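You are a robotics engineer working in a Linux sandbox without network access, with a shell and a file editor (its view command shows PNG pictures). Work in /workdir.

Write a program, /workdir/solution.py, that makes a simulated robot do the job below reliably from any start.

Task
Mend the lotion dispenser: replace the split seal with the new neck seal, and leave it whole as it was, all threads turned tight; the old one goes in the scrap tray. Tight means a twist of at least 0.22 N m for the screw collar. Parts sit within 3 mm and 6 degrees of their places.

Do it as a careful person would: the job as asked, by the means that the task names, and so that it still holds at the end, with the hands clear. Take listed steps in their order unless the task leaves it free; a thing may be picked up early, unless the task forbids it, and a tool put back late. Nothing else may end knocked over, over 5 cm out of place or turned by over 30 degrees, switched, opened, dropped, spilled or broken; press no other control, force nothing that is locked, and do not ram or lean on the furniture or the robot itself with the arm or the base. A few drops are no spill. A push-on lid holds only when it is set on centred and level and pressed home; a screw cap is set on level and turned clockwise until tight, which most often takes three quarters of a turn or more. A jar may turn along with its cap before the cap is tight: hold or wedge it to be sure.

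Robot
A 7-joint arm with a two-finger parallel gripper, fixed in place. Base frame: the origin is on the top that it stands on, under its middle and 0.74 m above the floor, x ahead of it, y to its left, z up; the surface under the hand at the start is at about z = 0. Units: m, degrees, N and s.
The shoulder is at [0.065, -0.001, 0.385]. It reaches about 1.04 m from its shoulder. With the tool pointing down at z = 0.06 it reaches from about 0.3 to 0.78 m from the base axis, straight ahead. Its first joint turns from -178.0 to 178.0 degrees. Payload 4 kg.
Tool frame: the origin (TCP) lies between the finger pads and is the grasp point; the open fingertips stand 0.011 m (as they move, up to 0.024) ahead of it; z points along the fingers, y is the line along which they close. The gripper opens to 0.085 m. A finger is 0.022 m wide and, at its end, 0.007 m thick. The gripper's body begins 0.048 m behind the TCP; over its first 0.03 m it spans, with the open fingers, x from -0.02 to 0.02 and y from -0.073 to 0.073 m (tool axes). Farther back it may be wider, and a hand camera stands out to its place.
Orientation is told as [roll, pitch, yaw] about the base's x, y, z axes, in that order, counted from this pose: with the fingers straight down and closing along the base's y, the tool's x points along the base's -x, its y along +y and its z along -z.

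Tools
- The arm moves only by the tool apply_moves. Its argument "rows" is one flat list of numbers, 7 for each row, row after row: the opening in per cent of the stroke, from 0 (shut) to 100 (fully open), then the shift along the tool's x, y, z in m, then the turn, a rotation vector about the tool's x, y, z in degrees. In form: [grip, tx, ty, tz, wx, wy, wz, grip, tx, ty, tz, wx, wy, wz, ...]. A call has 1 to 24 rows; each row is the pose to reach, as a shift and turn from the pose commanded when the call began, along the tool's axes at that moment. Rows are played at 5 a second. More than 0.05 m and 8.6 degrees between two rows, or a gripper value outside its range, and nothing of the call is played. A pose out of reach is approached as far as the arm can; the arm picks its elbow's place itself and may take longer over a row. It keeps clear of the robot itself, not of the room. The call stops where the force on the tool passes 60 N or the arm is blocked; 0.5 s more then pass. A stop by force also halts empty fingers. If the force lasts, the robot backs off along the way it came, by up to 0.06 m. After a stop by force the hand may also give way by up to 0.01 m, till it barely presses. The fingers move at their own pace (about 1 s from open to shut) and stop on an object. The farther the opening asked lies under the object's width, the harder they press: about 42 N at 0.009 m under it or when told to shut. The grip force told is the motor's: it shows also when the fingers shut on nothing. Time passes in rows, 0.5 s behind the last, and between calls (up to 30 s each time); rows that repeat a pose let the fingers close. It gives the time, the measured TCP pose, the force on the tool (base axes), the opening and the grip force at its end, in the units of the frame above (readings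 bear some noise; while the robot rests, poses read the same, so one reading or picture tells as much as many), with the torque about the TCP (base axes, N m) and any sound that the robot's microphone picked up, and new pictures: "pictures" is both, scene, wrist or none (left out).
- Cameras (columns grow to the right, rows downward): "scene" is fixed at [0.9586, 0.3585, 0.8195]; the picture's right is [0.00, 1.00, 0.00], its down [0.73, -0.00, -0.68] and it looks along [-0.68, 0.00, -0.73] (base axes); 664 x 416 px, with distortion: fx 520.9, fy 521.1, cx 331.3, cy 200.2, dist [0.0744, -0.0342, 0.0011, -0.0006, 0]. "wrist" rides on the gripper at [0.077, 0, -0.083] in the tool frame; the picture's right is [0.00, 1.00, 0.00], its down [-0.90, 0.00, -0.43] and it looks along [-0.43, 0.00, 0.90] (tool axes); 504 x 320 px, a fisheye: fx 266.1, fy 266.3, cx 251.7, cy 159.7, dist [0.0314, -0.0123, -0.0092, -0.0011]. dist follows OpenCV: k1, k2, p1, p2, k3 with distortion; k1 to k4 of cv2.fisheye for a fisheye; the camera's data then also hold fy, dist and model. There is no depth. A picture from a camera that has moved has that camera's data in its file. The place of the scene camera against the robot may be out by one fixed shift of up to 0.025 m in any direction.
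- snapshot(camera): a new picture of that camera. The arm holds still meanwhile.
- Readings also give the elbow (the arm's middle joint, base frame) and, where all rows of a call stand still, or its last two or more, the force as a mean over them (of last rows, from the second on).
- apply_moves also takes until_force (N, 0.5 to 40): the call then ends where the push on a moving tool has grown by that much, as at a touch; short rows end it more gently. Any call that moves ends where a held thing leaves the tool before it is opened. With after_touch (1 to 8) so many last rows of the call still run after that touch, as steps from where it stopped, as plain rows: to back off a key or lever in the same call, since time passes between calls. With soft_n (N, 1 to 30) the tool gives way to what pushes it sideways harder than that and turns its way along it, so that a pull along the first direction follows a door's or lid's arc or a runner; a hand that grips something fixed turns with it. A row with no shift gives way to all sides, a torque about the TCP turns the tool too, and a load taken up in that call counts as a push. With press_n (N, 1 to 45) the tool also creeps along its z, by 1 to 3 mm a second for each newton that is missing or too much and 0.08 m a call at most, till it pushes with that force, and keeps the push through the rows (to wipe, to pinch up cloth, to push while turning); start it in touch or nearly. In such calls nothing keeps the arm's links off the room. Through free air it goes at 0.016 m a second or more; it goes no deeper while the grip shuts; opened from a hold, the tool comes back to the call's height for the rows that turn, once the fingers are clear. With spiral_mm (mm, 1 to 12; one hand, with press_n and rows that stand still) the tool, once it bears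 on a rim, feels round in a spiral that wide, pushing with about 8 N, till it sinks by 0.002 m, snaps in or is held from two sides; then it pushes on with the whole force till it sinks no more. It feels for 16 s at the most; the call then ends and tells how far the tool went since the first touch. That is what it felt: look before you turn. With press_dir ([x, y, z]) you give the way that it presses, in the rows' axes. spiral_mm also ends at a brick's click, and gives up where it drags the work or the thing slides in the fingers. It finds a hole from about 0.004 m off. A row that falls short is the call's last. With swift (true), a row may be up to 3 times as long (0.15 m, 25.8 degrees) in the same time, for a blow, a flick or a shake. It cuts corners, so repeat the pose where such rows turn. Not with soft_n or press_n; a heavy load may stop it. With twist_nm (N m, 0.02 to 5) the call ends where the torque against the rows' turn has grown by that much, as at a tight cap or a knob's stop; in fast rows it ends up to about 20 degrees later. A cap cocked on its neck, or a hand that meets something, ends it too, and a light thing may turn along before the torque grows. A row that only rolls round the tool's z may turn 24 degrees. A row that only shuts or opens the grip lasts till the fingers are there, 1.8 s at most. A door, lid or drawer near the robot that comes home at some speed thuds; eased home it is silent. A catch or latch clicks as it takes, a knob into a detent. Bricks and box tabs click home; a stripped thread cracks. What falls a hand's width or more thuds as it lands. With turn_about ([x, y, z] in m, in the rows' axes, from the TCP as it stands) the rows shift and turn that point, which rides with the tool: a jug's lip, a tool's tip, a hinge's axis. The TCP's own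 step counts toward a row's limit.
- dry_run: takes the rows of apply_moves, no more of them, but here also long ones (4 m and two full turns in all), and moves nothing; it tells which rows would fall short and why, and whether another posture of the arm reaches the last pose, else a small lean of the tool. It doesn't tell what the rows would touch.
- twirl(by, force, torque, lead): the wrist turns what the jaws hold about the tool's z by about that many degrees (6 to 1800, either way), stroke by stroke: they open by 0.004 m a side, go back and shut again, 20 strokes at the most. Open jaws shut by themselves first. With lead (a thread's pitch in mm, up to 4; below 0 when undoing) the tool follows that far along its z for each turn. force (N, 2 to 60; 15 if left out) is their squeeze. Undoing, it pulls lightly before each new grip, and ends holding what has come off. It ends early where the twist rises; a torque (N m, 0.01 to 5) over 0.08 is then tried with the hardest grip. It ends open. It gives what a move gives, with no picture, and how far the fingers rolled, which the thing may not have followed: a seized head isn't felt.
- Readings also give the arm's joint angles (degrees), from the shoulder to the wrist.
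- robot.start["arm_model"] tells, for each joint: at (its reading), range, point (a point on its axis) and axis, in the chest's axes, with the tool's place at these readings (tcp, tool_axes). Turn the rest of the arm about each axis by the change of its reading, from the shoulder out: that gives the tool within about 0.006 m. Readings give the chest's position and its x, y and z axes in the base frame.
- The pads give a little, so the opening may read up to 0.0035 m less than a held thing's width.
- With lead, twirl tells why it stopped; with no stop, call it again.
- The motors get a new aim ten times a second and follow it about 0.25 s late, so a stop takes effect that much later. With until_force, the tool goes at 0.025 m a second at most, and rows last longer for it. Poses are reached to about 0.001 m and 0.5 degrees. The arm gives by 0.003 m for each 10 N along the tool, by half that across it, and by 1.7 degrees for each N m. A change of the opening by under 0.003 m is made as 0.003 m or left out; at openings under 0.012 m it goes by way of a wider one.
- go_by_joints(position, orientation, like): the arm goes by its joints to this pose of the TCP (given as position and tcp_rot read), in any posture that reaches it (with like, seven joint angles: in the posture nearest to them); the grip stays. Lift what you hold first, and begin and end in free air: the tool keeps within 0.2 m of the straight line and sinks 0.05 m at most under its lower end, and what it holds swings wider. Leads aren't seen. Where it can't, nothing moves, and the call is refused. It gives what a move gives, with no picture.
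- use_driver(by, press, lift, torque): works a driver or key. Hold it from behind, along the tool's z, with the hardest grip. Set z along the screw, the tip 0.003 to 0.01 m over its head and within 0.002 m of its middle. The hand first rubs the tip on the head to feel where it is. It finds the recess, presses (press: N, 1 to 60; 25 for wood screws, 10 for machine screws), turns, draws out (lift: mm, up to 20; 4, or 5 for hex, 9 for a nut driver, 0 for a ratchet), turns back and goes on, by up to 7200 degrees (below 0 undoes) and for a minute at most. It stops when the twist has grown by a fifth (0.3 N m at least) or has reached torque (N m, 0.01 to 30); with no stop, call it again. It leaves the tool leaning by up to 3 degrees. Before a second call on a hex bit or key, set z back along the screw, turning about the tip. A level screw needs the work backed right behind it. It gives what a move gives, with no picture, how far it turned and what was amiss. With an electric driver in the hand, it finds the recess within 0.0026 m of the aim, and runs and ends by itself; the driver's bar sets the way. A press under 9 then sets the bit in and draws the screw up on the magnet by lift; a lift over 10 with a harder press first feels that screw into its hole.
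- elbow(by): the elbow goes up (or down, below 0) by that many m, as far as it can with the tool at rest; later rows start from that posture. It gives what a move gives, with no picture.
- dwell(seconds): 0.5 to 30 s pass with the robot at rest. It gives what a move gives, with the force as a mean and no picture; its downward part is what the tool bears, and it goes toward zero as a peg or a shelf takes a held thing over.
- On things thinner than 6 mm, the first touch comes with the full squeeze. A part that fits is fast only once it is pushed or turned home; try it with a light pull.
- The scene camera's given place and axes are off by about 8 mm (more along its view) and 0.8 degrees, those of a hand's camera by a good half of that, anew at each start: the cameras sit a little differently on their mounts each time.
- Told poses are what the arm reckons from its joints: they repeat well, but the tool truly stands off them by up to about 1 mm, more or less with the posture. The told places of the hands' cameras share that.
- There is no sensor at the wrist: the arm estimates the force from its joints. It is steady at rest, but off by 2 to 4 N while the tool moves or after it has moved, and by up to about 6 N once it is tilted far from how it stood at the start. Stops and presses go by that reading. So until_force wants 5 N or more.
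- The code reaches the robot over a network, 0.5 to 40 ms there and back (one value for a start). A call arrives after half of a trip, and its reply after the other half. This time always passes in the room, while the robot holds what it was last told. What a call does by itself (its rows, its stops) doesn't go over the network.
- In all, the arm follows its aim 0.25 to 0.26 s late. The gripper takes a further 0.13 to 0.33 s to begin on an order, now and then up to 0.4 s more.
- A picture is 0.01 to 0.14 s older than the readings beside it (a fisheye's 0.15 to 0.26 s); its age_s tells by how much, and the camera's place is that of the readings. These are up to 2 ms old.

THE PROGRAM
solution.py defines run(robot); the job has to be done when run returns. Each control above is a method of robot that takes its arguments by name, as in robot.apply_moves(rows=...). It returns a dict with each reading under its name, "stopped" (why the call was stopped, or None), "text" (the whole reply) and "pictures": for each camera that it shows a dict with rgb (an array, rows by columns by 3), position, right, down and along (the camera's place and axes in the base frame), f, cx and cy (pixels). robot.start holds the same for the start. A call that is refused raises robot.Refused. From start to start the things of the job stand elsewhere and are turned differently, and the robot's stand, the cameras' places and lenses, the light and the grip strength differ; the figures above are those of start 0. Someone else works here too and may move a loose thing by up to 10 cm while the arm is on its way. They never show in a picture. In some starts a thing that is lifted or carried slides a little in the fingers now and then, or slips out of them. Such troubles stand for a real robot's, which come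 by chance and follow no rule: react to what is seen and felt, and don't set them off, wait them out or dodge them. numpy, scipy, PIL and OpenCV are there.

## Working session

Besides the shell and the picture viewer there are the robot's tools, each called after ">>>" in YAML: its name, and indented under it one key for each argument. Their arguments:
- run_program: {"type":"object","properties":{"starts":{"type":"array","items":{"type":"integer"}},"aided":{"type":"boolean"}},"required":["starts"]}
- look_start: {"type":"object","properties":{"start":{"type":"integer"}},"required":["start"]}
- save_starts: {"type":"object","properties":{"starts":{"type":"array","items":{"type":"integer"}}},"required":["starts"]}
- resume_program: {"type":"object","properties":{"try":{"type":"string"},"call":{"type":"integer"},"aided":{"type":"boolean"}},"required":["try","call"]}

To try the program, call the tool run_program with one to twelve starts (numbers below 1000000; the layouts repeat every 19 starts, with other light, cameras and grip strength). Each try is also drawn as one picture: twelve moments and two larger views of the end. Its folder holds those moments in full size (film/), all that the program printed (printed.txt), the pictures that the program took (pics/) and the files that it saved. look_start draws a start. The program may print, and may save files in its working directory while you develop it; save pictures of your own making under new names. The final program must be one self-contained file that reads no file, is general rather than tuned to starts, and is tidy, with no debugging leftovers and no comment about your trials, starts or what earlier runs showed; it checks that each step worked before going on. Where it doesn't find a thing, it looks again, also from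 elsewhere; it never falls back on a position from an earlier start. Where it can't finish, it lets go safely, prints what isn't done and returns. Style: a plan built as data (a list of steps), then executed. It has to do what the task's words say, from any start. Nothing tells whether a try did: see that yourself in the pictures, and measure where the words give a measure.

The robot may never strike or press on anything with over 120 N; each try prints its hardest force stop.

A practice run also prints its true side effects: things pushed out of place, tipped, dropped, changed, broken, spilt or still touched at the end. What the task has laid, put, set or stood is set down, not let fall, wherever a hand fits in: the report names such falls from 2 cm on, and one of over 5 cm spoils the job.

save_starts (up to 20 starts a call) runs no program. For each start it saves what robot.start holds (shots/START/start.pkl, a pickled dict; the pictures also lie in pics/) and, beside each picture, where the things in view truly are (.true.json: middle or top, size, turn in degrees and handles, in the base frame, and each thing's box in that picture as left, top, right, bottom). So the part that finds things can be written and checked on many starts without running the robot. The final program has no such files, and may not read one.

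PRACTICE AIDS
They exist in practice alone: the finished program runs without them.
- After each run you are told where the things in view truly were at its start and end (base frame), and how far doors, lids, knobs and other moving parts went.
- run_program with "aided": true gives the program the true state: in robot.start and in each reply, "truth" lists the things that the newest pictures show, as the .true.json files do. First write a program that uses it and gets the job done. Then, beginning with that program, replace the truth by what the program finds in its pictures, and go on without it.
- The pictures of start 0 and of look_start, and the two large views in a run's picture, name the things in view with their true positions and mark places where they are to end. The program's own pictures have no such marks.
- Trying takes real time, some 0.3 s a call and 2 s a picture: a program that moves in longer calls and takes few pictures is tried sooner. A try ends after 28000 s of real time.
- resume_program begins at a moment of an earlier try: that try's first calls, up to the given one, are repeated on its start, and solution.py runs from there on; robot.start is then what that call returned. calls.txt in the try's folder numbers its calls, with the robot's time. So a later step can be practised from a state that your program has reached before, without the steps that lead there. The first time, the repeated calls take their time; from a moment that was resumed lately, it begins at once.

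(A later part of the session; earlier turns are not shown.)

```bash
cd /workdir; cat src/a_vis.py
```

```text
"""Mends the lotion dispenser: takes it apart, swaps the neck seal and puts it together again.

Things are found by fitting the edges of their shapes to pictures from the hand's camera. Each part is measured before
it is taken, checked in the fingers, lowered by feel and looked at again in its place. A part that has been moved or
has fallen is searched for and taken up from however it lies. The order of the work is in PLAN, at the end.
"""
from collections import namedtuple
from contextlib import suppress
from functools import lru_cache
from itertools import product
from operator import itemgetter

import cv2
import numpy as np
from scipy.spatial import ConvexHull, cKDTree
from scipy.spatial.transform import Rotation

MM = 0.001
X, Y, UP = np.eye(3)
first, second = itemgetter(0), itemgetter(1)


# ---------------------------------------------------------------- geometry

def turn(vector):
    """Rotation matrix of a rotation vector in degrees."""
    return Rotation.from_rotvec(np.array(vector, float), degrees=True).as_matrix()


def turn_of(matrix):
    return Rotation.from_matrix(matrix).as_rotvec(degrees=True)


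def unit(v):
    return v / np.maximum(np.linalg.norm(v, axis=-1, keepdims=True), 1e-12)


def cross(a, b):
    return np.array([a[1] * b[2] - a[2] * b[1], a[2] * b[0] - a[0] * b[2], a[0] * b[1] - a[1] * b[0]])


def wrap(angle):
    return (angle + 180) % 360 - 180


def heading(v):
    return np.degrees(np.arctan2(v[1], v[0]))


def angle_between(a, b):
    return np.degrees(np.arctan2(np.linalg.norm(cross(a, b)), np.dot(a, b)))


def swing(a, b):
    """The least rotation that takes direction a to direction b."""
    axis = cross(a, b)
    if np.linalg.norm(axis) < 1e-9:
        axis = cross(a, X if abs(a[0]) < 0.9 else Y)
    return turn(unit(axis) * angle_between(a, b))


def spin(r, z, phi):
    """Points at radius r and height z, turned by phi (radians) about the z axis."""
    r, z, phi = np.broadcast_arrays(r, z, phi)
    return np.c_[r * np.cos(phi), r * np.sin(phi), z]


class Pose:
    """A rigid placement: rotation R, then shift p."""

    def __init__(self, p=(0, 0, 0), R=np.eye(3)):
        self.p, self.R = np.array(p, float), np.array(R, float)

    def __mul__(self, other):
        return Pose(self.apply(other.p), self.R @ other.R)

    def inverse(self):
        return Pose(-self.p @ self.R, self.R.T)

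    def apply(self, points):
        return points @ self.R.T + self.p

    def local(self, points):
        return (points - self.p) @ self.R

    def shifted(self, by):
        return Pose(self.p + by, self.R)

    def turned(self, R, about):
        return Pose(about + R @ (self.p - about), R @ self.R)

    def turn_to(self, other):
        return np.linalg.norm(turn_of(self.R.T @ other.R))

    @property
    def axis(self):
        return self.R[:, 2]

    @property
    def tilt(self):
        return angle_between(self.axis, UP)

    @property
    def yaw(self):
        return heading(self.R[:, 0])


def upright(p, z=None, yaw=0.0):
    return Pose([p[0], p[1], p[2] if z is None else z], turn(UP * yaw))


# ---------------------------------------------------------------- shapes of the things

class Lathe:
    """A solid of revolution, or one spread out into a rounded block.
    The outline is (radius, height) in mm, counter-clockwise."""
    CELL = 0.25 * MM

    def __init__(self, outline, colour, place=Pose(), spread=(0, 0), rims=True):
        self.outline, self.spread = np.array(outline, float) * MM, np.array(spread, float) * MM
        self.colour, self.place, self.rims = colour, place, rims
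        side = np.roll(self.outline, -1, 0) - self.outline
        self.normals = unit(np.c_[side[:, 1], -side[:, 0]])
        self.low = self.outline[:, 1].min() - 2 * MM
        cells = (self.outline - [0, self.low]) / self.CELL
        mask = np.zeros((int(cells[:, 1].max()) + 8, int(cells[:, 0].max()) + 8), np.uint8)
        cv2.fillPoly(mask, [np.round(cells).astype(np.int32)], 1)
        self.mask = cv2.erode(mask, np.ones((5, 5), np.uint8)) > 0

    def contains(self, points):
        q = self.place.local(points)
        flat = np.maximum(abs(q[..., :2]) - self.spread, 0)
        column, row = np.hypot(flat[..., 0], flat[..., 1]) / self.CELL, (q[..., 2] - self.low) / self.CELL
        return self.mask[np.clip(row + 0.5, 0, self.mask.shape[0] - 1).astype(int),
                         np.clip(column + 0.5, 0, self.mask.shape[1] - 1).astype(int)]

    def around(self, r, z, gap):
        """Points on the rim (r, z), and the direction in which each faces."""
        a, b = self.spread
        knots = np.cumsum([0] + [2 * b, np.pi * r / 2, 2 * a, np.pi * r / 2] * 2)
        s = np.linspace(0, knots[-1], max(8, int(knots[-1] / gap)), endpoint=False)
        phi = np.interp(s, knots, np.array([0, 0, 1, 1, 2, 2, 3, 3, 4]) * np.pi / 2)
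        x = np.interp(s, knots, [a, a, a, -a, -a, -a, -a, a, a])
        y = np.interp(s, knots, [-b, b, b, b, b, -b, -b, -b, -b])
        return spin(r, z, phi) + np.c_[x, y, 0 * s], phi

    def edges(self, eye, gap):
        """Edge points facing an eye: place, tangent, outward normal, and whether it is outline."""
        eye = self.place.local(eye)
        found = [np.zeros((0, 10))]
        for i, (r, z) in enumerate(self.outline):
            before, after = self.normals[i - 1], self.normals[i]
            if r > 0 and self.rims:
                at, phi = self.around(r, z, gap)
                a, b = (np.sum(spin(*n, phi) * (eye - at), 1) > 0 for n in (before, after))
                convex = before[0] * after[1] > before[1] * after[0]
                keep = (a != b) & convex | a & b & (before @ after < 0.7)
                found.append(np.c_[at, spin(1, 0, phi + np.pi / 2), spin(*(before + after), phi), a != b][keep])
            r2, z2 = self.outline[(i + 1) % len(self.outline)]
            if after[0] > 0.2 and not self.spread.any():
                cos = (after[0] * r - after[1] * (eye[2] - z)) / (after[0] * np.hypot(*eye[:2]) + 1e-12)
                count = int(np.hypot(r2 - r, z2 - z) / gap + 0.5)
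                if abs(cos) < 1 and count:
                    s = np.tile((np.arange(count) + 0.5) / count, 2)
                    phi = np.arctan2(eye[1], eye[0]) + np.arccos(cos) * np.repeat([1, -1], count)
                    found.append(np.c_[spin(r + s * (r2 - r), z + s * (z2 - z), phi),
                                       unit(spin(r2 - r, z2 - z, phi)), spin(*after, phi), s > 0])
        e = np.vstack(found)
        return self.place.apply(e[:, :3]), e[:, 3:6] @ self.place.R.T, e[:, 6:9] @ self.place.R.T, e[:, 9] > 0

    def skin(self, gap):
        """Points all over the surface."""
        rims = [np.linspace(a, b, int(np.linalg.norm(b - a) / gap) + 1, endpoint=False)
                for a, b in zip(self.outline, np.roll(self.outline, -1, 0))]
        (a, b), top = self.spread, self.outline[self.outline[:, 0] == 0, 1].max(initial=0)
        lid = np.mgrid[-a:a:gap, -b:b:gap, 0:1].reshape(3, -1).T + top * UP
        return self.place.apply(np.vstack([self.around(r, z, gap)[0] for r, z in np.vstack(rims)] + [lid]))


def rod(a, b, radius, colour, rims=True):
    """A round bar between two points given in mm."""
    a, b = np.array(a, float), np.array(b, float)
    length = np.linalg.norm(b - a)
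    place = Pose(a * MM, swing(UP, unit(b - a)))
    return Lathe([(0, 0), (radius, 0), (radius, length), (0, length)], colour, place, rims=rims)


SEAL = [(14.1, 0), (18, 0), (18, 6), (22.8, 6), (22.8, 15.6), (14.1, 15.6)]
SQUEEZED_SEAL = [(12.4, 0), (16, 0), (16, 6), (20.1, 6), (20.1, 15.6), (12.4, 15.6)]
PUMP = [(0, -95), (4, -95), (4, -49), (13, -37), (13, 0), (22, 0), (22, 3), (10.7, 3), (10.7, 26.8),
        (5, 26.8), (5, 33.5), (7.6, 33.5), (7.6, 35.5), (5, 35.5), (5, 47), (0, 47)]
SHAPES = {
    'head': [Lathe([(0, 12), (5, 12), (5, 0), (12.9, 0), (12.9, 19.8), (12.3, 21.7), (0, 21.7)], 'green'),
             rod((10, 0, 16.5), (43.2, 0, 16.3), 3.9, 'green', rims=False),
             rod((43.2, 0, 16.3), (50.8, 0, 10.3), 3.9, 'green')],
    'collar': [Lathe([(24.5, 0), (27.9, 0), (28.3, 28), (11.8, 28), (11.8, 26), (24.5, 26)], 'green')],
    'pump': [Lathe(PUMP, 'white')],
    'old seal': [Lathe(SEAL, 'black')],
    'new seal': [Lathe(SEAL, 'red')],
    'held pump': [Lathe(PUMP, 'shaded')],
    'held old seal': [Lathe(SQUEEZED_SEAL, 'black', spread=(2.6, 0))],
    'held new seal': [Lathe(SQUEEZED_SEAL, 'red', spread=(2.6, 0))],
    'stand': [Lathe([(0, 0), (34.5, 0), (34.5, 4), (20, 4), (20, 102), (14, 102), (14, 4), (0, 4)], 'blue')],
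    'neck': [Lathe([(19, 110), (23, 110), (23, 133), (19, 133)], 'cream')],
    'bottle': [Lathe([(0, 5), (20, 5), (20, 95), (18.5, 103), (14, 109), (8, 113.5), (0, 115)], 'cream', spread=(45, 35))],
    'nest': [Lathe([(1, 0), (12, 0), (12, 20), (1, 20)], 'blue', spread=(67, 57))],
    'tray': [Lathe([(0, 0), (9, 0), (12, 22), (9.5, 22), (7, 4), (0, 4)], 'yellow', spread=(43, 33))],
}
SKINS = {name: np.vstack([piece.skin(0.004) for piece in shape]) for name, shape in SHAPES.items()}

# The directions of each part that may point up when it rests on a level top.
RESTS = {
    'head': [UP, (-0.15, 1, -0.1), (-0.15, -1, -0.1), -UP],
    'collar': [UP, X, -UP],
    'pump': [(1, 0, 0.19)],
    'old seal': [UP, X, -UP],
    'new seal': [UP, X, -UP],
}


def resting(name, up, spot, yaw=0.0):
    """The pose of a part that rests with its middle over a spot and the given direction up."""
    R = turn(UP * yaw) @ swing(unit(np.array(up, float)), UP)
    skin = SKINS[name] @ R.T
    return Pose(spot - np.r_[skin.mean(0)[:2], skin[:, 2].min()], R)


def at_rest(name, pose, floor):
    """A measured pose, set exactly level and on the floor where it is nearly so."""
    level = pose.turned(swing(pose.axis, UP * np.sign(pose.axis[2])), middle(name, pose))
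    above = lowest(name, level) - floor
    return level.shifted(-above * UP) if level.turn_to(pose) < 4 and abs(above) < 0.0015 else pose


def lowest(name, pose):
    return pose.apply(SKINS[name])[:, 2].min()


def middle(name, pose):
    return pose.apply(SKINS[name].mean(0))


# ---------------------------------------------------------------- pictures

def ramp(x, low, high):
    return np.clip((x - low) / (high - low), 0, 1)


class Camera:
    """What is learnt of one camera: how it sits on its mount, and how it shows the grey table."""

    def __init__(self):
        self.mount, self.grey = Pose(), None


class View:
    """One picture, with where the hand was when it was taken."""

    def __init__(self, picture, camera, hand=None, opening=0.085):
        self.camera, self.hand, self.opening = camera, hand, opening
        self.fisheye, self.dist = picture['model'] == 'fisheye', np.array(picture['dist'], float)
        self.focal, self.centre = np.array([picture['f'], picture['fy']]), np.array([picture['cx'], picture['cy']])
        axes = np.column_stack([picture['right'], picture['down'], picture['along']])
        self.told = Pose(picture['position'], Rotation.from_matrix(axes).as_matrix())
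        rgb = np.asarray(picture['rgb']).astype(np.float32)
        self.size = np.array(rgb.shape[1::-1])
        self.tone = np.sqrt(cv2.GaussianBlur(rgb, (0, 0), 0.6) + 10)
        log = np.log(cv2.GaussianBlur(rgb, (0, 0), 0.9) + 6)
        self.light = log.mean(2)
        self.chroma = log[..., [0, 2]] - log[..., [1]]
        self.maps = {}

    @property
    def eye(self):
        return self.told * self.camera.mount

    def learn_grey(self):
        self.camera.grey = np.median(self.chroma[self.light > np.median(self.light)], axis=0)

    def colour(self, name):
        """How much each pixel looks like that colour, from 0 to 1."""
        if name not in self.maps:
            a, b = np.moveaxis(self.chroma - self.camera.grey, 2, 0)
            light = self.light - np.percentile(self.light, 75)
            self.maps[name] = np.float32({
                'green': lambda: ramp(-a - 1.5 * np.maximum(b, 0) - 0.3 * np.minimum(b, 0), 0.1, 0.3) * ramp(-a, 0.05, 0.15),
                'red': lambda: ramp(a + 0.4 * np.minimum(b, 0), 0.2, 0.45),
                'yellow': lambda: ramp(-b, 0.42, 0.62) * ramp(a, 0, 0.08) * ramp(-a - 0.5 * b, -0.1, 0.05),
                'blue': lambda: ramp(b - a, 0.1, 0.2) * ramp(b, 0, 0.06) * ramp(-light, 0.1, 0.3),
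                'black': lambda: ramp(-light, 0.6, 0.95) * ramp(-np.hypot(a, b), -0.4, -0.25),
                'cream': lambda: ramp(-b, 0.04, 0.1) * ramp(b, -0.4, -0.3) * ramp(a, -0.12, -0.05) * ramp(light, -0.5, -0.25),
                'pale': lambda: ramp(light, -1.0, -0.7) * ramp(-np.hypot(a, b), -0.28, -0.18),
                'white': lambda: ramp(cv2.morphologyEx(self.light, cv2.MORPH_TOPHAT, disc(16)), 0.08, 0.2)
                * ramp(light, -0.05, 0.12) * ramp(-np.hypot(a, b), -0.14, -0.08),
            }[name]())
        return self.maps[name]

    def project(self, points, eye=None):
        x, y, z = np.moveaxis((eye or self.eye).local(points), -1, 0)
        k = self.dist
        if self.fisheye:
            r = np.maximum(np.hypot(x, y), 1e-12)
            angle = np.arctan2(r, z)
            scale = angle * np.polyval(np.r_[k[::-1], 1], np.minimum(angle, 1.3) ** 2) / r
            flat = x * scale, y * scale
        else:
            x, y = x / np.maximum(z, 1e-3), y / np.maximum(z, 1e-3)
            r2 = np.minimum(x * x + y * y, 1.0)
            scale = 1 + r2 * (k[0] + r2 * (k[1] + r2 * k[4]))
            flat = (x * scale + 2 * k[2] * x * y + k[3] * (r2 + 2 * x * x),
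                    y * scale + 2 * k[3] * x * y + k[2] * (r2 + 2 * y * y))
        return self.centre + self.focal * np.stack(flat, -1)

    def on_level(self, pixels, z):
        """Where the rays through these pixels meet the level z."""
        matrix = np.array([[self.focal[0], 0, self.centre[0]], [0, self.focal[1], self.centre[1]], [0, 0, 1]])
        undistort = cv2.fisheye.undistortPoints if self.fisheye else cv2.undistortPoints
        flat = undistort(np.array(pixels, float).reshape(-1, 1, 2), matrix, self.dist).reshape(-1, 2)
        ray = np.c_[flat, np.ones(len(flat))] @ self.eye.R.T
        return self.eye.p + ray * ((z - self.eye.p[2]) / np.minimum(ray[:, 2], -1e-3))[:, None]

    def shows(self, pixels, margin=3):
        return np.all((pixels > margin) & (pixels < self.size - 1 - margin), axis=-1)

    def sees(self, points):
        """Whether far points are in the picture and not behind the fingers."""
        shown = self.shows(self.project(points), 8)
        if self.hand is None:
            return shown
        ray = self.eye.p + unit(points - self.eye.p)[:, None] * np.linspace(0.07, 0.15, 12)[:, None]
        return shown & ~self.in_fingers(ray).any(1)

    def in_fingers(self, points):
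        x, y, z = np.moveaxis(self.hand.local(points), -1, 0)
        tip, half = fingertip(self.opening), self.opening / 2
        pad = (abs(x) < 0.0125) & (abs(y) > half - 0.001) & (abs(y) < half + 0.010) & (z < tip + 0.001)
        link = (abs(x) < 0.015) & (abs(y) > half + 0.002) & (abs(y) < half + 0.02 + 0.9 * (tip - 0.02 - z)) & (z < tip - 0.016)
        return pad | link | (abs(x) < 0.021) & (abs(y) < 0.075) & (z < tip - 0.043) & ((abs(y) > half - 0.004) | (z < -0.046))


def sample(image, pixels):
    return np.concatenate([cv2.remap(image, part[..., 0], part[..., 1], cv2.INTER_LINEAR, borderMode=cv2.BORDER_REPLICATE)
                           for part in np.array_split(np.float32(pixels), len(pixels) // 30000 + 1)])


def fingertip(opening):
    """How far the fingertips stand ahead of the TCP at this opening."""
    return np.sqrt(0.0575 ** 2 - (0.037 - (0.085 - opening) / 2) ** 2) - 0.033


# ---------------------------------------------------------------- fitting shapes to pictures

class Body:
    """A thing at a pose. slack: how far it may be off, in mm along and degrees about the given axes."""

    def __init__(self, name, pose, slack=(0,) * 6, axes=np.eye(3), pivot=(0, 0, 0)):
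        self.name, self.shape, self.start, self.axes = name, SHAPES[name], pose, axes
        self.slack, self.offset, self.pivot = np.array(slack, float), np.zeros(6), pose.apply(np.array(pivot, float))

    def at(self, offset):
        return self.start.turned(turn(self.axes @ offset[3:]), self.pivot).shifted(self.axes @ offset[:3] * MM)

    @property
    def pose(self):
        return self.at(self.offset)

    def contains(self, points):
        local = self.pose.local(points)
        return np.any([piece.contains(local) for piece in self.shape], axis=0)


RAY_STEPS = np.r_[np.arange(1, 12, 1.0), np.arange(12, 40, 2.0), np.arange(40, 170, 5.0)][:, None] * MM


class Trace:
    """The edges that a body should show in a view."""

    def __init__(self, view, body, others=(), spacing=3.0):
        pose, eye = body.pose, view.eye.p
        gap = spacing * np.linalg.norm(pose.p - eye) / view.focal[0]
        at, along, out, outline = (np.concatenate(e) for e in zip(*(s.edges(pose.local(eye), gap) for s in body.shape)))
        world = pose.apply(at)
        pixels = view.project(world)
        toward = eye - world
        ray = world[:, None] + unit(toward)[:, None] * np.minimum(RAY_STEPS, np.linalg.norm(toward, axis=1)[:, None, None])
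        own = ~body.contains(ray).any(1) & (world[:, 2] > -2 * MM)
        seen = own & view.shows(pixels)
        for other in others:
            if other is not body:
                seen &= ~other.contains(ray).any(1)
        if view.hand is not None:
            seen &= ~view.in_fingers(ray).any(1)
        self.share = seen.sum() / max(own.sum(), 1)
        self.at, self.pixels, world = at[seen], pixels[seen], world[seen]
        tangent = unit(view.project(world + along[seen] @ pose.R.T * 1e-4) - self.pixels)
        normal = np.c_[tangent[:, 1], -tangent[:, 0]]
        outward = out[seen] @ pose.R.T * 1e-4
        self.normal = normal * np.sign(np.sum(normal * (view.project(world + outward) - self.pixels), 1) + 1e-12)[:, None]
        self.outline = outline[seen]
        self.view, self.body = view, body

    def across(self, image, offsets):
        return sample(image, self.pixels[:, None] + self.normal[:, None] * np.asarray(offsets, float)[:, None])

    def contrast(self, offsets):
        """Edge strength along each normal."""
        step = self.across(self.view.tone, offsets + 0.6) - self.across(self.view.tone, offsets - 0.6)
        return np.sqrt(np.mean(step ** 2, axis=2))

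    def coloured(self, offsets):
        """Whether the body's colour lies just inside each place on its outline."""
        colour = self.body.shape[0].colour
        if colour in ('shaded', 'cream'):
            return np.ones((len(self.at), len(offsets)))
        image = self.view.colour('pale' if colour == 'white' else colour)
        return np.where(self.outline[:, None], self.across(image, offsets - 2), 1)

    def sharpness(self):
        """How well each point lies on an edge in the picture."""
        strength = self.contrast(np.arange(-3, 3.1, 0.5))
        near = strength[:, 4:9].max(1)
        return ramp(near, 0.1, 0.25) * ramp(near / (strength.max(1) + 1e-6), 0.6, 0.95)

    def score(self):
        """The share of the outline that the picture bears out."""
        if self.body.name == 'tray':
            inside, outside = self.across(self.view.colour('yellow'), [-2.5, 2.5])[self.outline].T
            return np.mean(inside * (1 - outside))
        return np.mean((self.sharpness() * self.coloured(np.array([-0.5, 0.5])).max(1))[self.outline])

    def detail(self):
        """The share of all edges, the inner ones too, that the picture bears out."""
        return np.mean(self.sharpness())

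    def pull(self, reach):
        """For each point, how far along its normal the picture's edge lies, and how sure that is."""
        offsets = np.linspace(-1, 1, 41) * (2.5 * reach + 1)
        strength = self.contrast(offsets)
        crest = (strength[:, 1:-1] >= strength[:, :-2]) & (strength[:, 1:-1] > strength[:, 2:])
        a, b, c = strength[:, :-2], strength[:, 1:-1], strength[:, 2:]
        place = offsets[1:-1] + (offsets[1] - offsets[0]) * 0.5 * (a - c) / np.minimum(a - 2 * b + c, -1e-9) * crest
        weight = crest * b ** 2 / (b ** 2 + 0.3 ** 2) * np.sqrt(b) * np.exp(-0.5 * (place / reach) ** 2)
        weight *= 0.1 + 0.9 * self.coloured(offsets[1:-1])
        total = weight.sum(1) + 1e-9
        mean = (weight * place).sum(1) / total
        spread = (weight * (place - mean[:, None]) ** 2).sum(1) / total
        return mean, total / (total + 0.25) / (spread + 0.3 + 0.15 * reach ** 2)


def fit(bodies, views, reaches=(3, 2, 1.5, 1, 0.8, 0.8), calibrate=False):
    """Moves the bodies, within their slack, till their edges lie on those in the views."""
    movers = [b for b in bodies if b.slack.any()]
    slack = np.concatenate([b.slack for b in movers] + [np.array([6, 6, 6, 1, 1, 1]) * calibrate])
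    camera = views[0].camera if calibrate else Camera()
    free, mount = slack > 0, np.r_[camera.mount.p / MM, turn_of(camera.mount.R)]
    nudges = np.eye(6) * 0.05
    for reach in reaches:
        state = np.concatenate([b.offset for b in movers] + [mount])
        normal = np.diag(1 / np.maximum(slack, 1e-6) ** 2)
        right = -normal @ state
        for view in views:
            for i, body in enumerate(movers):
                trace = Trace(view, body, bodies)
                if len(trace.at) < 5:
                    continue
                miss, weight = trace.pull(reach)
                slope = np.zeros((len(miss), len(slack)))
                for k in np.flatnonzero(body.slack):
                    moved = view.project(body.at(body.offset + nudges[k]).apply(trace.at))
                    slope[:, 6 * i + k] = np.sum((moved - trace.pixels) * trace.normal, 1) / 0.05
                for k in range(6 * calibrate):
                    m = mount + nudges[k]
                    moved = view.project(body.pose.apply(trace.at), view.told * Pose(m[:3] * MM, turn(m[3:])))
                    slope[:, k - 6] = np.sum((moved - trace.pixels) * trace.normal, 1) / 0.05
                normal += slope.T @ (slope * weight[:, None]) / 4
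                right += slope.T @ (weight * miss) / 4
        state[free] += np.linalg.solve(normal[np.ix_(free, free)], right[free])
        for i, body in enumerate(movers):
            body.offset = state[6 * i:6 * i + 6]
        if calibrate:
            mount = state[-6:]
            camera.mount = Pose(mount[:3] * MM, turn(mount[3:]))


def match(body, views, others=(), by=Trace.score):
    """How well a body is borne out. Each view counts by how much of the body it shows."""
    traces = [trace for trace in (Trace(view, body, others) for view in views) if trace.outline.sum() >= 8]
    shares = [trace.share for trace in traces]
    return np.average([by(trace) for trace in traces], weights=shares) if max(shares, default=0) > 0.25 else 0.0


def best_fit(guesses, views, others=(), reaches=(4, 3, 2, 1.5, 1, 0.8, 0.8)):
    """Fits each guess and gives the best of them with its score."""
    for body in guesses:
        fit([body, *others], views, reaches)
    return max(((body, match(body, views, others)) for body in guesses), key=second)


def ring(radius, z, count=8):
    return spin(radius * MM, z * MM, np.arange(count) * 2 * np.pi / count)


# Colours that an upright thing shows (weight above 0) or does not show (below 0) around its axis.
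PROBES = {
    'dispenser': [('green', 1, ring(18, 138)), ('green', 1, ring(6, 189)), ('green', -1, ring(48, 120)),
                  ('green', -1, ring(30, 215)), ('blue', 2, ring(78, 12, 16))],
    'stand': [('blue', 1, ring(27, 4)), ('blue', 1, ring(10, 45)), ('blue', 1, ring(17, 100)),
              ('blue', -1, ring(48, 0)), ('blue', -1, ring(33, 102))],
    'tray': [('yellow', 1, ring(38, 15, 12)), ('yellow', 1, ring(18, 4)), ('yellow', -2, ring(78, 10, 16))],
    'new seal': [('red', 2, ring(18, 14, 12)), ('red', -1, ring(3, 8)), ('red', -2, ring(33, 8, 12))],
}


def probe(name, views, places):
    """Ranks places on the table by how much they look like a thing in the views that show them."""
    total, count = 0, 0
    for view in views:
        shown = view.sees(places + PROBES[name][0][2].mean(0))
        count += shown
        for colour, weight, points in PROBES[name]:
            total += weight * shown * sample(view.colour(colour), view.project(places[:, None] + points)).mean(1)
    return total / np.maximum(count, 1) * (1 - 0.15 / np.maximum(count, 1))


def candidates(name, views, least):
    """Likely places of an upright thing, the likeliest first."""
    colour, _, points = PROBES[name][0]
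    places = [np.zeros((0, 3))]
    for view in views:
        pixels = np.argwhere(view.colour(colour) > 0.5)[:, ::-1]
        if len(pixels):
            places.append(view.on_level(pixels, points[0, 2]) * [1, 1, 0])
    places = np.unique(np.round(np.vstack(places) / 0.004), axis=0)
    near = np.mgrid[-4:5:4, -4:5:4, 0:1].reshape(3, -1).T
    places = np.unique((places[:, None] + near).reshape(-1, 3), axis=0) * 0.004
    places = places[(np.linalg.norm(places, axis=1) < 1.0) & (np.linalg.norm(places, axis=1) > 0.15)]
    if not len(places):
        return []
    scores = np.concatenate([probe(name, views, part) for part in np.array_split(places, len(places) // 8000 + 1)])
    found = []
    while len(found) < 4 and scores.max() > least:
        found.append(places[scores.argmax()])
        scores[np.linalg.norm(places - found[-1], axis=1) < 0.05] = -np.inf
    return found


def silhouette(view, skin):
    """The pixels that a thing with these surface points covers, and a margin."""
    mask = np.zeros(view.size[::-1], np.uint8)
    pixels = view.project(skin)
    pixels = np.round(pixels[view.shows(pixels, 0)]).astype(int)
    mask[pixels[:, 1], pixels[:, 0]] = 1
    reach = 0.003 * view.focal[0] / np.linalg.norm(skin - view.eye.p, axis=1).min()
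    return cv2.dilate(mask, disc(int(reach) + 1)) > 0


def disc(radius):
    return cv2.getStructuringElement(cv2.MORPH_ELLIPSE, (2 * radius + 1,) * 2)


def likely_poses(name, ups, chart, cells):
    """Lays a part's footprints over a chart of its colour. For each place that looks like the part,
    gives the poses that it may have there."""
    size, ways, scores = cells[1, 0, 0] - cells[0, 0, 0], [], []
    for up in ups:
        for yaw in range(0, 360, 10 if name == 'head' or up[0] else 360):
            marks = np.zeros((81, 81), np.uint8)
            skin = resting(name, up, np.zeros(3), yaw).apply(SKINS[name])
            marks[tuple(np.round(skin[:, :2] / size).astype(int).T + 40)] = 1
            inside = cv2.morphologyEx(marks, cv2.MORPH_CLOSE, np.ones((2, 2), np.uint8))
            covered, spilt = (cv2.filter2D(chart, -1, np.float32(kernel), borderType=cv2.BORDER_CONSTANT)
                              for kernel in (inside, cv2.dilate(inside, disc(5)) - inside))
            ways.append((up, yaw))
            scores.append(np.float16(covered / (inside.sum() + spilt)).ravel())
    scores, spots, groups = np.array(scores), cells.reshape(-1, 3), []
    top = scores.max(0)
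    while len(groups) < 4 and top.max() > 0.2:
        near = np.flatnonzero(np.linalg.norm(spots - spots[top.argmax()], axis=1) < 0.05)
        local, poses = scores[:, near], []
        for way in np.argsort(-local.max(1)):
            pose = resting(name, ways[way][0], spots[near[local[way].argmax()]], ways[way][1])
            if local[way].max() > 0.7 * top.max() and all(unlike(name, pose, other) for other in poses):
                poses.append(pose)
        groups.append(poses[:6])
        top[near] = 0
    return groups


def unlike(name, a, b):
    return angle_between(a.axis, b.axis) > (20 if name == 'pump' else 45) or name == 'head' and angle_between(a.R[:, 0], b.R[:, 0]) > 45
```

```bash
cd /workdir; cat src/b_room.py src/c_arm.py
```

```text
# ---------------------------------------------------------------- the room

def block(x, y, z, gap):
    """Points on the faces of a box."""
    axes = [np.linspace(*side, max(2, int(np.ceil((side[1] - side[0]) / gap)) + 1)) for side in (x, y, z)]
    points = np.stack(np.meshgrid(*axes), -1).reshape(-1, 3)
    return points[np.any((points == points.min(0)) | (points == points.max(0)), axis=1)]


@lru_cache
def hand_points(opening):
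    """The hand's surface in the tool frame: x, y, z and the room that each point wants."""
    tip, half = fingertip(opening), opening / 2
    finger = [(block((-0.011, 0.011), (half, half + 0.007), (tip - 0.04, tip), 0.006), 0.001),
              (block((-0.013, 0.013), (half + 0.007, half + 0.018), (tip - 0.045, tip - 0.019), 0.009), 0.003)]
    pieces = finger + [(points * [1, -1, 1], room) for points, room in finger]
    body = [ring(33, -86, 12)] + [ring(41 if z > -240 else 52, z, 12) for z in range(-102, -340, -21)]
    pieces += [(block((-0.02, 0.02), (-0.073, 0.073), (-0.078, -0.046), 0.016), 0.005), (np.vstack(body), 0.007),
               (block((0.045, 0.09), (-0.018, 0.018), (-0.115, -0.081), 0.018), 0.006),
               (block((0.05, 0.08), (-0.048, 0.048), (-0.19, -0.155), 0.025), 0.008)]
    return np.vstack([np.c_[points, np.full(len(points), room)] for points, room in pieces])


# The bench's wall runs along on the left, seen from the stand toward the nest, and carries a shelf.
WALL, SHELF_EDGE, SHELF_HEIGHT = 0.44, 0.2, 0.755
SHOULDER_TOP, TRAY_FLOOR = 0.115, 0.004
PEDESTAL = np.vstack([block((-0.06, 0.13), (-0.14, 0.19), (0, 0.108), 0.01), block((0.01, 0.11), (-0.05, 0.05), (0.1, 0.4), 0.02)])

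# How a fallen part may rest: on what level, at which heights it then shows, and which of its directions may point up.
Perch = namedtuple('Perch', 'level heights ups')
PERCHES = {name: [Perch(level, [level + 0.012], ups) for level in (0, SHOULDER_TOP)] for name, ups in RESTS.items()}
PERCHES['pump'] += [Perch(0.095, [0.117], [X]),
                    Perch(0, np.arange(0.02, 0.12, 0.012), [(1, 0, 0.6), (1, 0, 1.2), (1, 0, 2.4), (1, 0, -0.9), (1, 0, -2.6)])]


class Obstacles:
    """What the hand has to keep off, and the hand poses that have already come to nothing."""

    def __init__(self, points, bench, failed):
        self.tree, self.bench, self.failed = cKDTree(points), bench, failed

    def gap(self, hand, points):
        """How much more room than they want these points of the hand have: to the things, and to the table."""
        world = hand.apply(points[:, :3])
        distance = np.minimum(self.tree.query(world, distance_upper_bound=0.06)[0], 0.06)
        distance = np.minimum(distance, WALL - 0.003 - self.bench.local(world)[:, 1])
        return np.min(distance - points[:, 3]), np.min(world[:, 2] - points[:, 3])


class Room:
    """Where the things are, and where the table has been seen bare."""
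    CELL = 0.005

    def __init__(self):
        self.poses, self.bench = {}, None
        self.blocked, self.failed, self.bumps = [], [], []  # spots, grips and places of the hand that gave trouble
        self.cells = np.moveaxis(np.mgrid[-200:200, -200:200, 0:1][..., 0], 0, 2) * self.CELL
        self.bare = np.zeros(self.cells.shape[:2], np.uint8)

    def bodies(self, *but):
        return [Body(name, pose) for name, pose in self.poses.items() if name not in but]

    def index(self, points):
        return tuple(np.clip(np.round(np.atleast_2d(points)[:, :2] / self.CELL).astype(int) + 200, 0, 399).T)

    def note_table(self, view):
        """Wide, even, grey stretches of a picture are bare table."""
        light = cv2.GaussianBlur(view.light, (0, 0), 0.8)
        slope = np.hypot(cv2.Sobel(light, cv2.CV_32F, 1, 0), cv2.Sobel(light, cv2.CV_32F, 0, 1)) / 8
        grey = np.linalg.norm(cv2.GaussianBlur(view.chroma, (0, 0), 1.5) - view.camera.grey, axis=2) < 0.08
        plain = np.uint8(grey & (slope < 0.025) & (light > np.percentile(light, 75) - 0.8))
        count, labels, stats, _ = cv2.connectedComponentsWithStats(cv2.morphologyEx(plain, cv2.MORPH_OPEN, disc(5)))
        wide = (stats[:, cv2.CC_STAT_AREA] > 9000) & (np.arange(count) > 0)
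        pixels = view.project(self.cells)
        steep = np.linalg.norm(self.cells - view.eye.p, axis=2) < 2.2 * view.eye.p[2]
        if view.eye.p[2] > 0.25:
            self.bare |= (sample(np.float32(wide[labels]), pixels) > 0.5) & view.shows(pixels) & steep

    def footprint(self, *but):
        mask = np.zeros_like(self.bare)
        for name, pose in self.poses.items():
            if name not in but:
                mask[self.index(pose.apply(SKINS[name]))] = 1
        return mask

    def table(self):
        """The stretch of table around the bottle that is bare or holds known things only."""
        known = cv2.morphologyEx(self.bare | cv2.dilate(self.footprint(), disc(4)), cv2.MORPH_OPEN, disc(2))
        _, labels = cv2.connectedComponents(known)
        table = np.uint8(labels == labels[self.index(self.poses['bottle'].p)])
        count, labels, stats, _ = cv2.connectedComponentsWithStats(1 - table)
        return table | (stats[:, cv2.CC_STAT_AREA] < 250)[labels]

    def in_tray(self, points):
        return np.all(abs(self.poses['tray'].local(points)[..., :2]) < (0.05, 0.04), axis=-1)

    def leaflet(self, table):
        """Points on a wedge that holds the leaflet, which leans back toward the wall."""
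        ahead, left, _ = self.bench.local(self.cells[table == 0]).T
        edge = ahead[(ahead > -0.06) & (abs(left - 0.14) < 0.05)].min(initial=0.1)
        wedge = block((edge - 0.01, 0.55), (0.17, WALL), (0, 0.27), 0.012)
        wedge[:, 2] = np.minimum(wedge[:, 2], 1.9 * (wedge[:, 1] - 0.1))
        return self.bench.apply(wedge)

    def obstacles(self, *but):
        """The known things, and a steep bank on all that is not known to be table."""
        table = self.table()
        inward = cv2.distanceTransform(1 - table, cv2.DIST_L2, 5) * self.CELL
        bank = (inward > 0) & (inward < 0.3)
        bank[1::2], bank[:, 1::2] = False, False
        points = [self.cells[bank] + np.minimum(1.4 * inward[bank], 0.27)[:, None] * UP, self.leaflet(table), PEDESTAL]
        points += [pose.apply(SKINS[name]) for name, pose in self.poses.items() if name not in but]
        return Obstacles(np.vstack(points + self.bumps), self.bench, self.failed)

    def around(self, name, pose):
        """All that the hand must keep off while it has a part at this pose: not what that is stacked on."""
        stacked = [other for other, at in self.poses.items()
                   if other not in ('bottle', 'tray') and np.linalg.norm((at.p - pose.p)[:2]) < 0.012 < pose.p[2] - 0.08]
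        return self.obstacles(name, *stacked)

    def free_spot(self, name, radius, shyness=0.0):
        """A bare spot near the bottle: with room around it, in easy reach, and more or less shy of the table's open edge."""
        tall = self.footprint('head', 'collar', 'old seal', 'new seal', 'tray', name)
        to_tall, to_any, to_edge = (cv2.distanceTransform(mask, cv2.DIST_L2, 5) * self.CELL
                                    for mask in (1 - tall, 1 - self.footprint(name), self.table()))
        out, left = self.cells - SHOULDER * [1, 1, 0], self.bench.local(self.cells)[..., 1]
        elbow = self.bench.local(SHOULDER + 0.33 * unit(out))[..., 1]
        to_post = np.linalg.norm((SHOULDER + 0.17 * unit(out))[..., :2] - POST, axis=2)
        lacks = [2 * (radius - to_tall), 2 * (radius - 0.022 - to_any), 0.125 - to_edge, 0.11 - to_post,
                 elbow + radius - 0.17, abs(np.linalg.norm(out, axis=2) - 0.46) - 0.12, shyness * (-0.04 - left)]
        cost = np.linalg.norm(self.cells - self.poses['bottle'].p * [1, 1, 0], axis=2) + 8 * np.maximum(lacks, 0).sum(0)
        for point in self.blocked:
            cost += np.linalg.norm(self.cells - point * [1, 1, 0], axis=2) < radius
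        return self.cells[np.unravel_index(cost.argmin(), cost.shape)]

    def signs(self, name, view, low):
        """How much each pixel of a view looks like a part; not a number where the view cannot tell."""
        own = SHAPES[name][0].colour
        signs = view.colour(own).copy()
        for other, pose in self.poses.items():
            if SHAPES[other][0].colour in (own, 'cream' if own == 'white' else own):
                signs[silhouette(view, pose.apply(SKINS[other]))] = np.nan
            elif low and other in ('bottle', 'stand'):
                signs[silhouette(view, pose.apply(SKINS[other])) & (signs < 0.5)] = np.nan
        return signs

    def chart(self, name, views, points, heights):
        """How much the place over each point looks like a part at one of these heights, in all views that show it."""
        signs, chart = [self.signs(name, view, heights[0] < 0.1) for view in views], np.zeros(len(points))
        for z in heights:
            at = points + z * UP
            looks = np.array([np.where(view.sees(at), sample(image, view.project(at[:, None]))[:, 0], np.nan)
                              for view, image in zip(views, signs)])
            count = np.isfinite(looks).sum(0)
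            chart = np.maximum(chart, (np.nansum(looks, 0) / np.maximum(count, 1 + (z > 0.015))) ** 2)
        return chart

    def sightings(self, name, views):
        """Where and how a lost part may lie: a group of poses for each place that looks like it."""
        groups, table = [], cv2.dilate(self.table(), disc(2))
        for level, heights, ups in PERCHES[name]:
            centre, reach = (self.poses['bottle'].p, 0.24) if heights[-1] > 0.1 else (views[0].hand.p * [1, 1, 0], 0.4)
            cells = centre + np.moveaxis(np.mgrid[-reach:reach:0.0025, -reach:reach:0.0025, 0:1][..., 0], 0, 2)
            points, shape = cells.reshape(-1, 3), cells.shape[:2]
            chart = np.float32(self.chart(name, views, points, heights) * table[self.index(points)]).reshape(shape)
            cells[..., 2] = np.maximum(level, TRAY_FLOOR * self.in_tray(cells))
            hits = np.argwhere(chart > 0.5)
            if len(hits) > 15:
                crop = tuple(slice(max(low - 16, 0), high + 16) for low, high in zip(hits.min(0), hits.max(0)))
                groups += likely_poses(name, ups, chart[crop], cells[crop])
        return groups


# ---------------------------------------------------------------- the arm

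SHOULDER, UPPER_ARM, FOREARM, HAND_LENGTH = np.array([0.06, 0, 0.385]), 0.4207, 0.3144, 0.3095
DOWN = np.diag([1.0, -1.0, -1.0])  # fingers down, camera on the +x side
STROKE, SWIVEL, POST = 0.085, 35, (-0.067, 0.16)
Posture = namedtuple('Posture', 'joints elbow swivel')


class Trouble(Exception):
    """Something did not go as it should."""


class OutOfReach(Trouble):
    """The arm has fallen short of a pose."""


class Blocked(Trouble):
    """The hand has met something where the way seemed free."""


class Stuck(Trouble):
    """A part lies so that it cannot be taken."""


class Lost(Trouble):
    """A thing has been looked for everywhere in vain."""


def bearing(point):
    return heading(point - SHOULDER)


def overhead(point, z, facing):
    return Pose([point[0], point[1], z], turn(UP * facing) @ DOWN)


def posture(hand, swivel=0):
    """The joint angles and the elbow's place for a hand pose, with the elbow up or swung to the right by so many
    degrees. None where the arm does not reach."""
    def angle(axis, a, b):
        return np.degrees(np.arctan2(cross(a, b) @ axis, a @ b))

    wrist = hand.p - HAND_LENGTH * hand.axis - SHOULDER
    span = np.linalg.norm(wrist)
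    if not 0.262 < span < 0.705 or np.hypot(*wrist[:2]) < 0.18:
        return None
    ahead, along = wrist / span, (UPPER_ARM ** 2 + span ** 2 - FOREARM ** 2) / (2 * span)
    left = unit(cross(UP, ahead))
    side = np.cos(np.radians(swivel)) * left + np.sin(np.radians(swivel)) * cross(ahead, left)
    upper = (ahead * along + cross(ahead, side) * np.sqrt(UPPER_ARM ** 2 - along ** 2)) / UPPER_ARM
    fore = (wrist - UPPER_ARM * upper) / FOREARM
    hinge, level = unit(cross(fore, hand.axis)), unit(cross(UP, upper))
    hinge, level = hinge * (1 if hinge @ side > -0.75 else -1), level * (1 if level @ left > 0 else -1)
    joints = [heading(cross(level, UP)), angle(level, UP, upper), angle(-upper, level, side), angle(side, upper, fore),
              angle(-fore, side, hinge), angle(hinge, fore, hand.axis), angle(-hand.axis, hinge, -hand.R[:, 1])]
    return Posture(joints, SHOULDER + UPPER_ARM * upper, swivel) if abs(joints[5]) < 112 else None


def headroom(bench, elbow, hand, rising=False):
    """How far the arm keeps from the bench's wall and shelf. Except on the way up, the elbow stays out from under it."""
    _, left, high = bench.local(np.linspace(elbow, hand.p - HAND_LENGTH * hand.axis, 6)).T
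    shelf = np.hypot(np.maximum(SHELF_EDGE - left, 0), np.maximum(SHELF_HEIGHT - high, 0))
    return min(np.inf if rising else SHELF_EDGE - left[0], shelf.min(), WALL - left[-1]) - 0.07


def post_room(elbow, hand):
    """How far the arm keeps from the post on the robot's own plate."""
    wrist = hand.p - HAND_LENGTH * hand.axis
    links = np.linspace([SHOULDER, elbow, wrist], [elbow, wrist, hand.p], 8)
    return np.linalg.norm(links[..., :2] - POST, axis=-1).min() - 0.095


def clear_posture(hand, bench):
    """The posture in which the arm reaches a hand pose and keeps off the bench, if there is one."""
    for swivel in (0, SWIVEL):
        arm = posture(hand, swivel)
        if arm is None or abs(arm.joints[6]) > 166:
            break
        if headroom(bench, arm.elbow, hand) > 0.025 and post_room(arm.elbow, hand) > 0:
            return arm
    return None


def strain(hand, bench):
    """What a hand pose costs the arm: more near the ends of its joints, and infinite where it cannot be reached."""
    arm = clear_posture(hand, bench)
    if arm is None:
        return np.inf
    bend, twist, pitch, roll = np.abs(arm.joints[3:])
    cramp = 5 * max(bend - 135, 0) + 2 * max(42 - bend, 0) + max(twist - 70, 0) / 2 + 2 * max(pitch - 104, 0)
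    return arm.swivel + roll / 15 + cramp


class Arm:
    """Moves the hand, keeps the last readings and takes pictures."""

    def __init__(self, robot):
        self.robot, self.opening, self.heard, self.bench = robot, STROKE, '', None
        self.cameras = {'scene': Camera(), 'wrist': Camera()}
        self.note(robot.start)

    def note(self, reply, aim=None):
        """Takes in a reply. Rows count from the commanded pose, so that is tracked beside the measured one."""
        self.reply, self.stopped, self.width = reply, reply.get('stopped') or '', reply['width']
        self.heard += str(reply.get('heard', ''))
        self.hand = Pose(reply['position'], Rotation.from_euler('xyz', reply['tcp_rot'], degrees=True).as_matrix()
                         @ turn(UP * 180) @ DOWN)
        self.fell_short = any('out of reach' in key for key in reply)
        if aim is None or self.stopped or self.fell_short:
            aim = self.hand
        elif np.linalg.norm(reply['contact_force']) < 6:
            error = aim.inverse() * self.hand
            gain = 0.3 if np.linalg.norm(error.p) < 0.0015 else 1
            aim = aim * Pose(gain * error.p, turn(gain * turn_of(error.R)))
        self.aim = aim

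    def call(self, control, **arguments):
        try:
            return getattr(self.robot, control)(**arguments)
        except self.robot.Refused as refusal:
            raise OutOfReach(f'{control} was refused: {refusal}')

    def rows(self, poses):
        steps = [self.aim.inverse() * pose for pose in poses]
        return [float(x) for s in steps for x in (100 * self.opening / STROKE, *s.p, *turn_of(s.R))]

    def play(self, poses, **options):
        self.note(self.call('apply_moves', rows=self.rows(poses), **options), None if 'press_n' in options else poses[-1])

    def path(self, start, goal, step=0.035, roll=None):
        """Poses on the straight way between two, turning the way round that keeps the wrist in its range."""
        def split(pose):
            lean = swing(-UP, pose.axis)
            facing = heading((lean.T @ pose.R)[:, 0])
            return facing, turn(-UP * facing) @ turn_of(lean)
        (facing0, lean0), (facing1, lean1) = split(start), split(goal)
        roll = self.reply['joint angles'][6] if roll is None else roll
        before = roll + wrap(facing0 - bearing(start.p) - roll) + bearing(start.p)
        spin_by = wrap(facing1 - bearing(goal.p)) + bearing(goal.p) - before
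        if abs(wrap(spin_by)) < 30:
            spin_by = wrap(spin_by)
        count = max(np.linalg.norm(goal.p - start.p) / step, (abs(spin_by) + np.linalg.norm(lean1 - lean0)) / 8, 1)
        return [Pose(start.p + s * (goal.p - start.p),
                     turn(UP * (facing0 + s * spin_by)) @ turn(lean0 + s * (lean1 - lean0)) @ DOWN)
                for s in np.linspace(0, 1, int(np.ceil(count)) + 1)[1:]]

    @property
    def gripping(self):
        return self.reply['grip_force'] > 1 and self.width > 0.004

    def safe_rows(self, poses):
        """How many of these poses can be played before the elbow, which drifts, has to be looked at again."""
        if self.bench is None:
            return len(poses)
        elbow, start, way = np.array(self.reply['elbow']), posture(self.aim), poses[-1].p - self.aim.p
        rising = way[2] > 0.95 * np.linalg.norm(way)
        now, drift = headroom(self.bench, elbow, self.aim, rising), 0
        for count, (last, pose) in enumerate(zip([self.aim] + poses, poses)):
            then = posture(pose)
            room = headroom(self.bench, elbow + (then.elbow - start.elbow if start and then else 0), pose, rising)
            if count == 0 and room < min(now + 0.0005, 0):
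                raise OutOfReach('the arm would come too near the shelf')
            haste = 1 + (pose.tilt < 155) + 2 * (not then)
            drift += haste * (0.0012 * pose.turn_to(last) + 0.1 * np.linalg.norm(pose.p - last.p))
            if count > 0 and room < drift:
                return count
        return len(poses)

    def follow(self, goal, step, **options):
        """Goes straight toward a pose. Where the grip has given way for a moment, goes on if the thing is still held."""
        for _ in range(6):
            poses = self.path(self.aim, goal, step)
            while poses:
                count = self.safe_rows(poses[:20])
                self.play(poses[:count], **options)
                poses = [] if self.stopped or self.fell_short else poses[count:]
            if 'left the tool' not in self.stopped:
                return
            self.let_grip_steady()
            if not self.gripping:
                break
        raise Trouble('it has slipped out of the fingers')

    def move(self, goal, step=0.035):
        """Goes through free air."""
        if np.linalg.norm(goal.p - self.aim.p) < 0.0003 and goal.turn_to(self.aim) < 0.3:
            return
        for _ in range(2):
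            self.follow(goal, step)
            if self.stopped:
                raise Blocked(self.stopped)
            if not self.fell_short:
                return
        if np.linalg.norm(self.hand.p - goal.p) > 0.006 or goal.turn_to(self.hand) > 4:
            raise OutOfReach('the arm does not reach there')

    def feel(self, goal, force=8, step=0.008):
        """Goes slowly until a touch, and gives how far short of the goal that was."""
        self.follow(goal, step, until_force=force)
        return np.linalg.norm(self.hand.p - goal.p)

    def back_off(self, by):
        self.move(self.aim.shifted(-by * self.aim.axis), 0.02)

    def rise(self, by, step=0.02):
        self.move(self.aim.shifted(by * UP), step)

    def jaws(self, opening):
        if opening != self.opening:
            self.opening = opening
            self.play([self.aim] * 2)

    def let_grip_steady(self):
        for _ in range(5):
            width, force = self.width, self.reply['grip_force']
            self.wait(0.5)
            if abs(self.width - width) < 0.0004 and abs(self.reply['grip_force'] - force) < 1 + 0.1 * force:
                return

    def twirl(self, **arguments):
        self.note(self.call('twirl', **arguments))

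    def settle(self, goal, swivel=0):
        """Goes by the joints to a pose, which puts the elbow and the wrist where the plans expect them."""
        angles = Rotation.from_matrix(goal.R @ DOWN @ turn(UP * 180)).as_euler('xyz', degrees=True)
        arm = posture(goal, swivel)
        if arm is None:
            raise OutOfReach('the arm does not reach there')
        self.note(self.call('go_by_joints', position=goal.p.tolist(), orientation=angles.tolist(),
                            like=np.array(arm.joints).tolist()))

    def lift_elbow(self):
        """Brings the elbow back to the top, where the shelf allows that."""
        arm = clear_posture(self.aim, self.bench)
        if arm and not arm.swivel:
            self.note(self.call('elbow', by=0.3))

    def wait(self, seconds):
        self.note(self.call('dwell', seconds=seconds), self.aim)

    def look(self, camera='wrist'):
        """A picture, taken once the arm is at rest."""
        self.wait(0.5)
        picture = self.call('snapshot', camera=camera)['pictures'][camera]
        view = View(picture, self.cameras[camera], self.hand if camera == 'wrist' else None, self.width)
        if view.camera.grey is None:
            view.learn_grey()
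        return view
```

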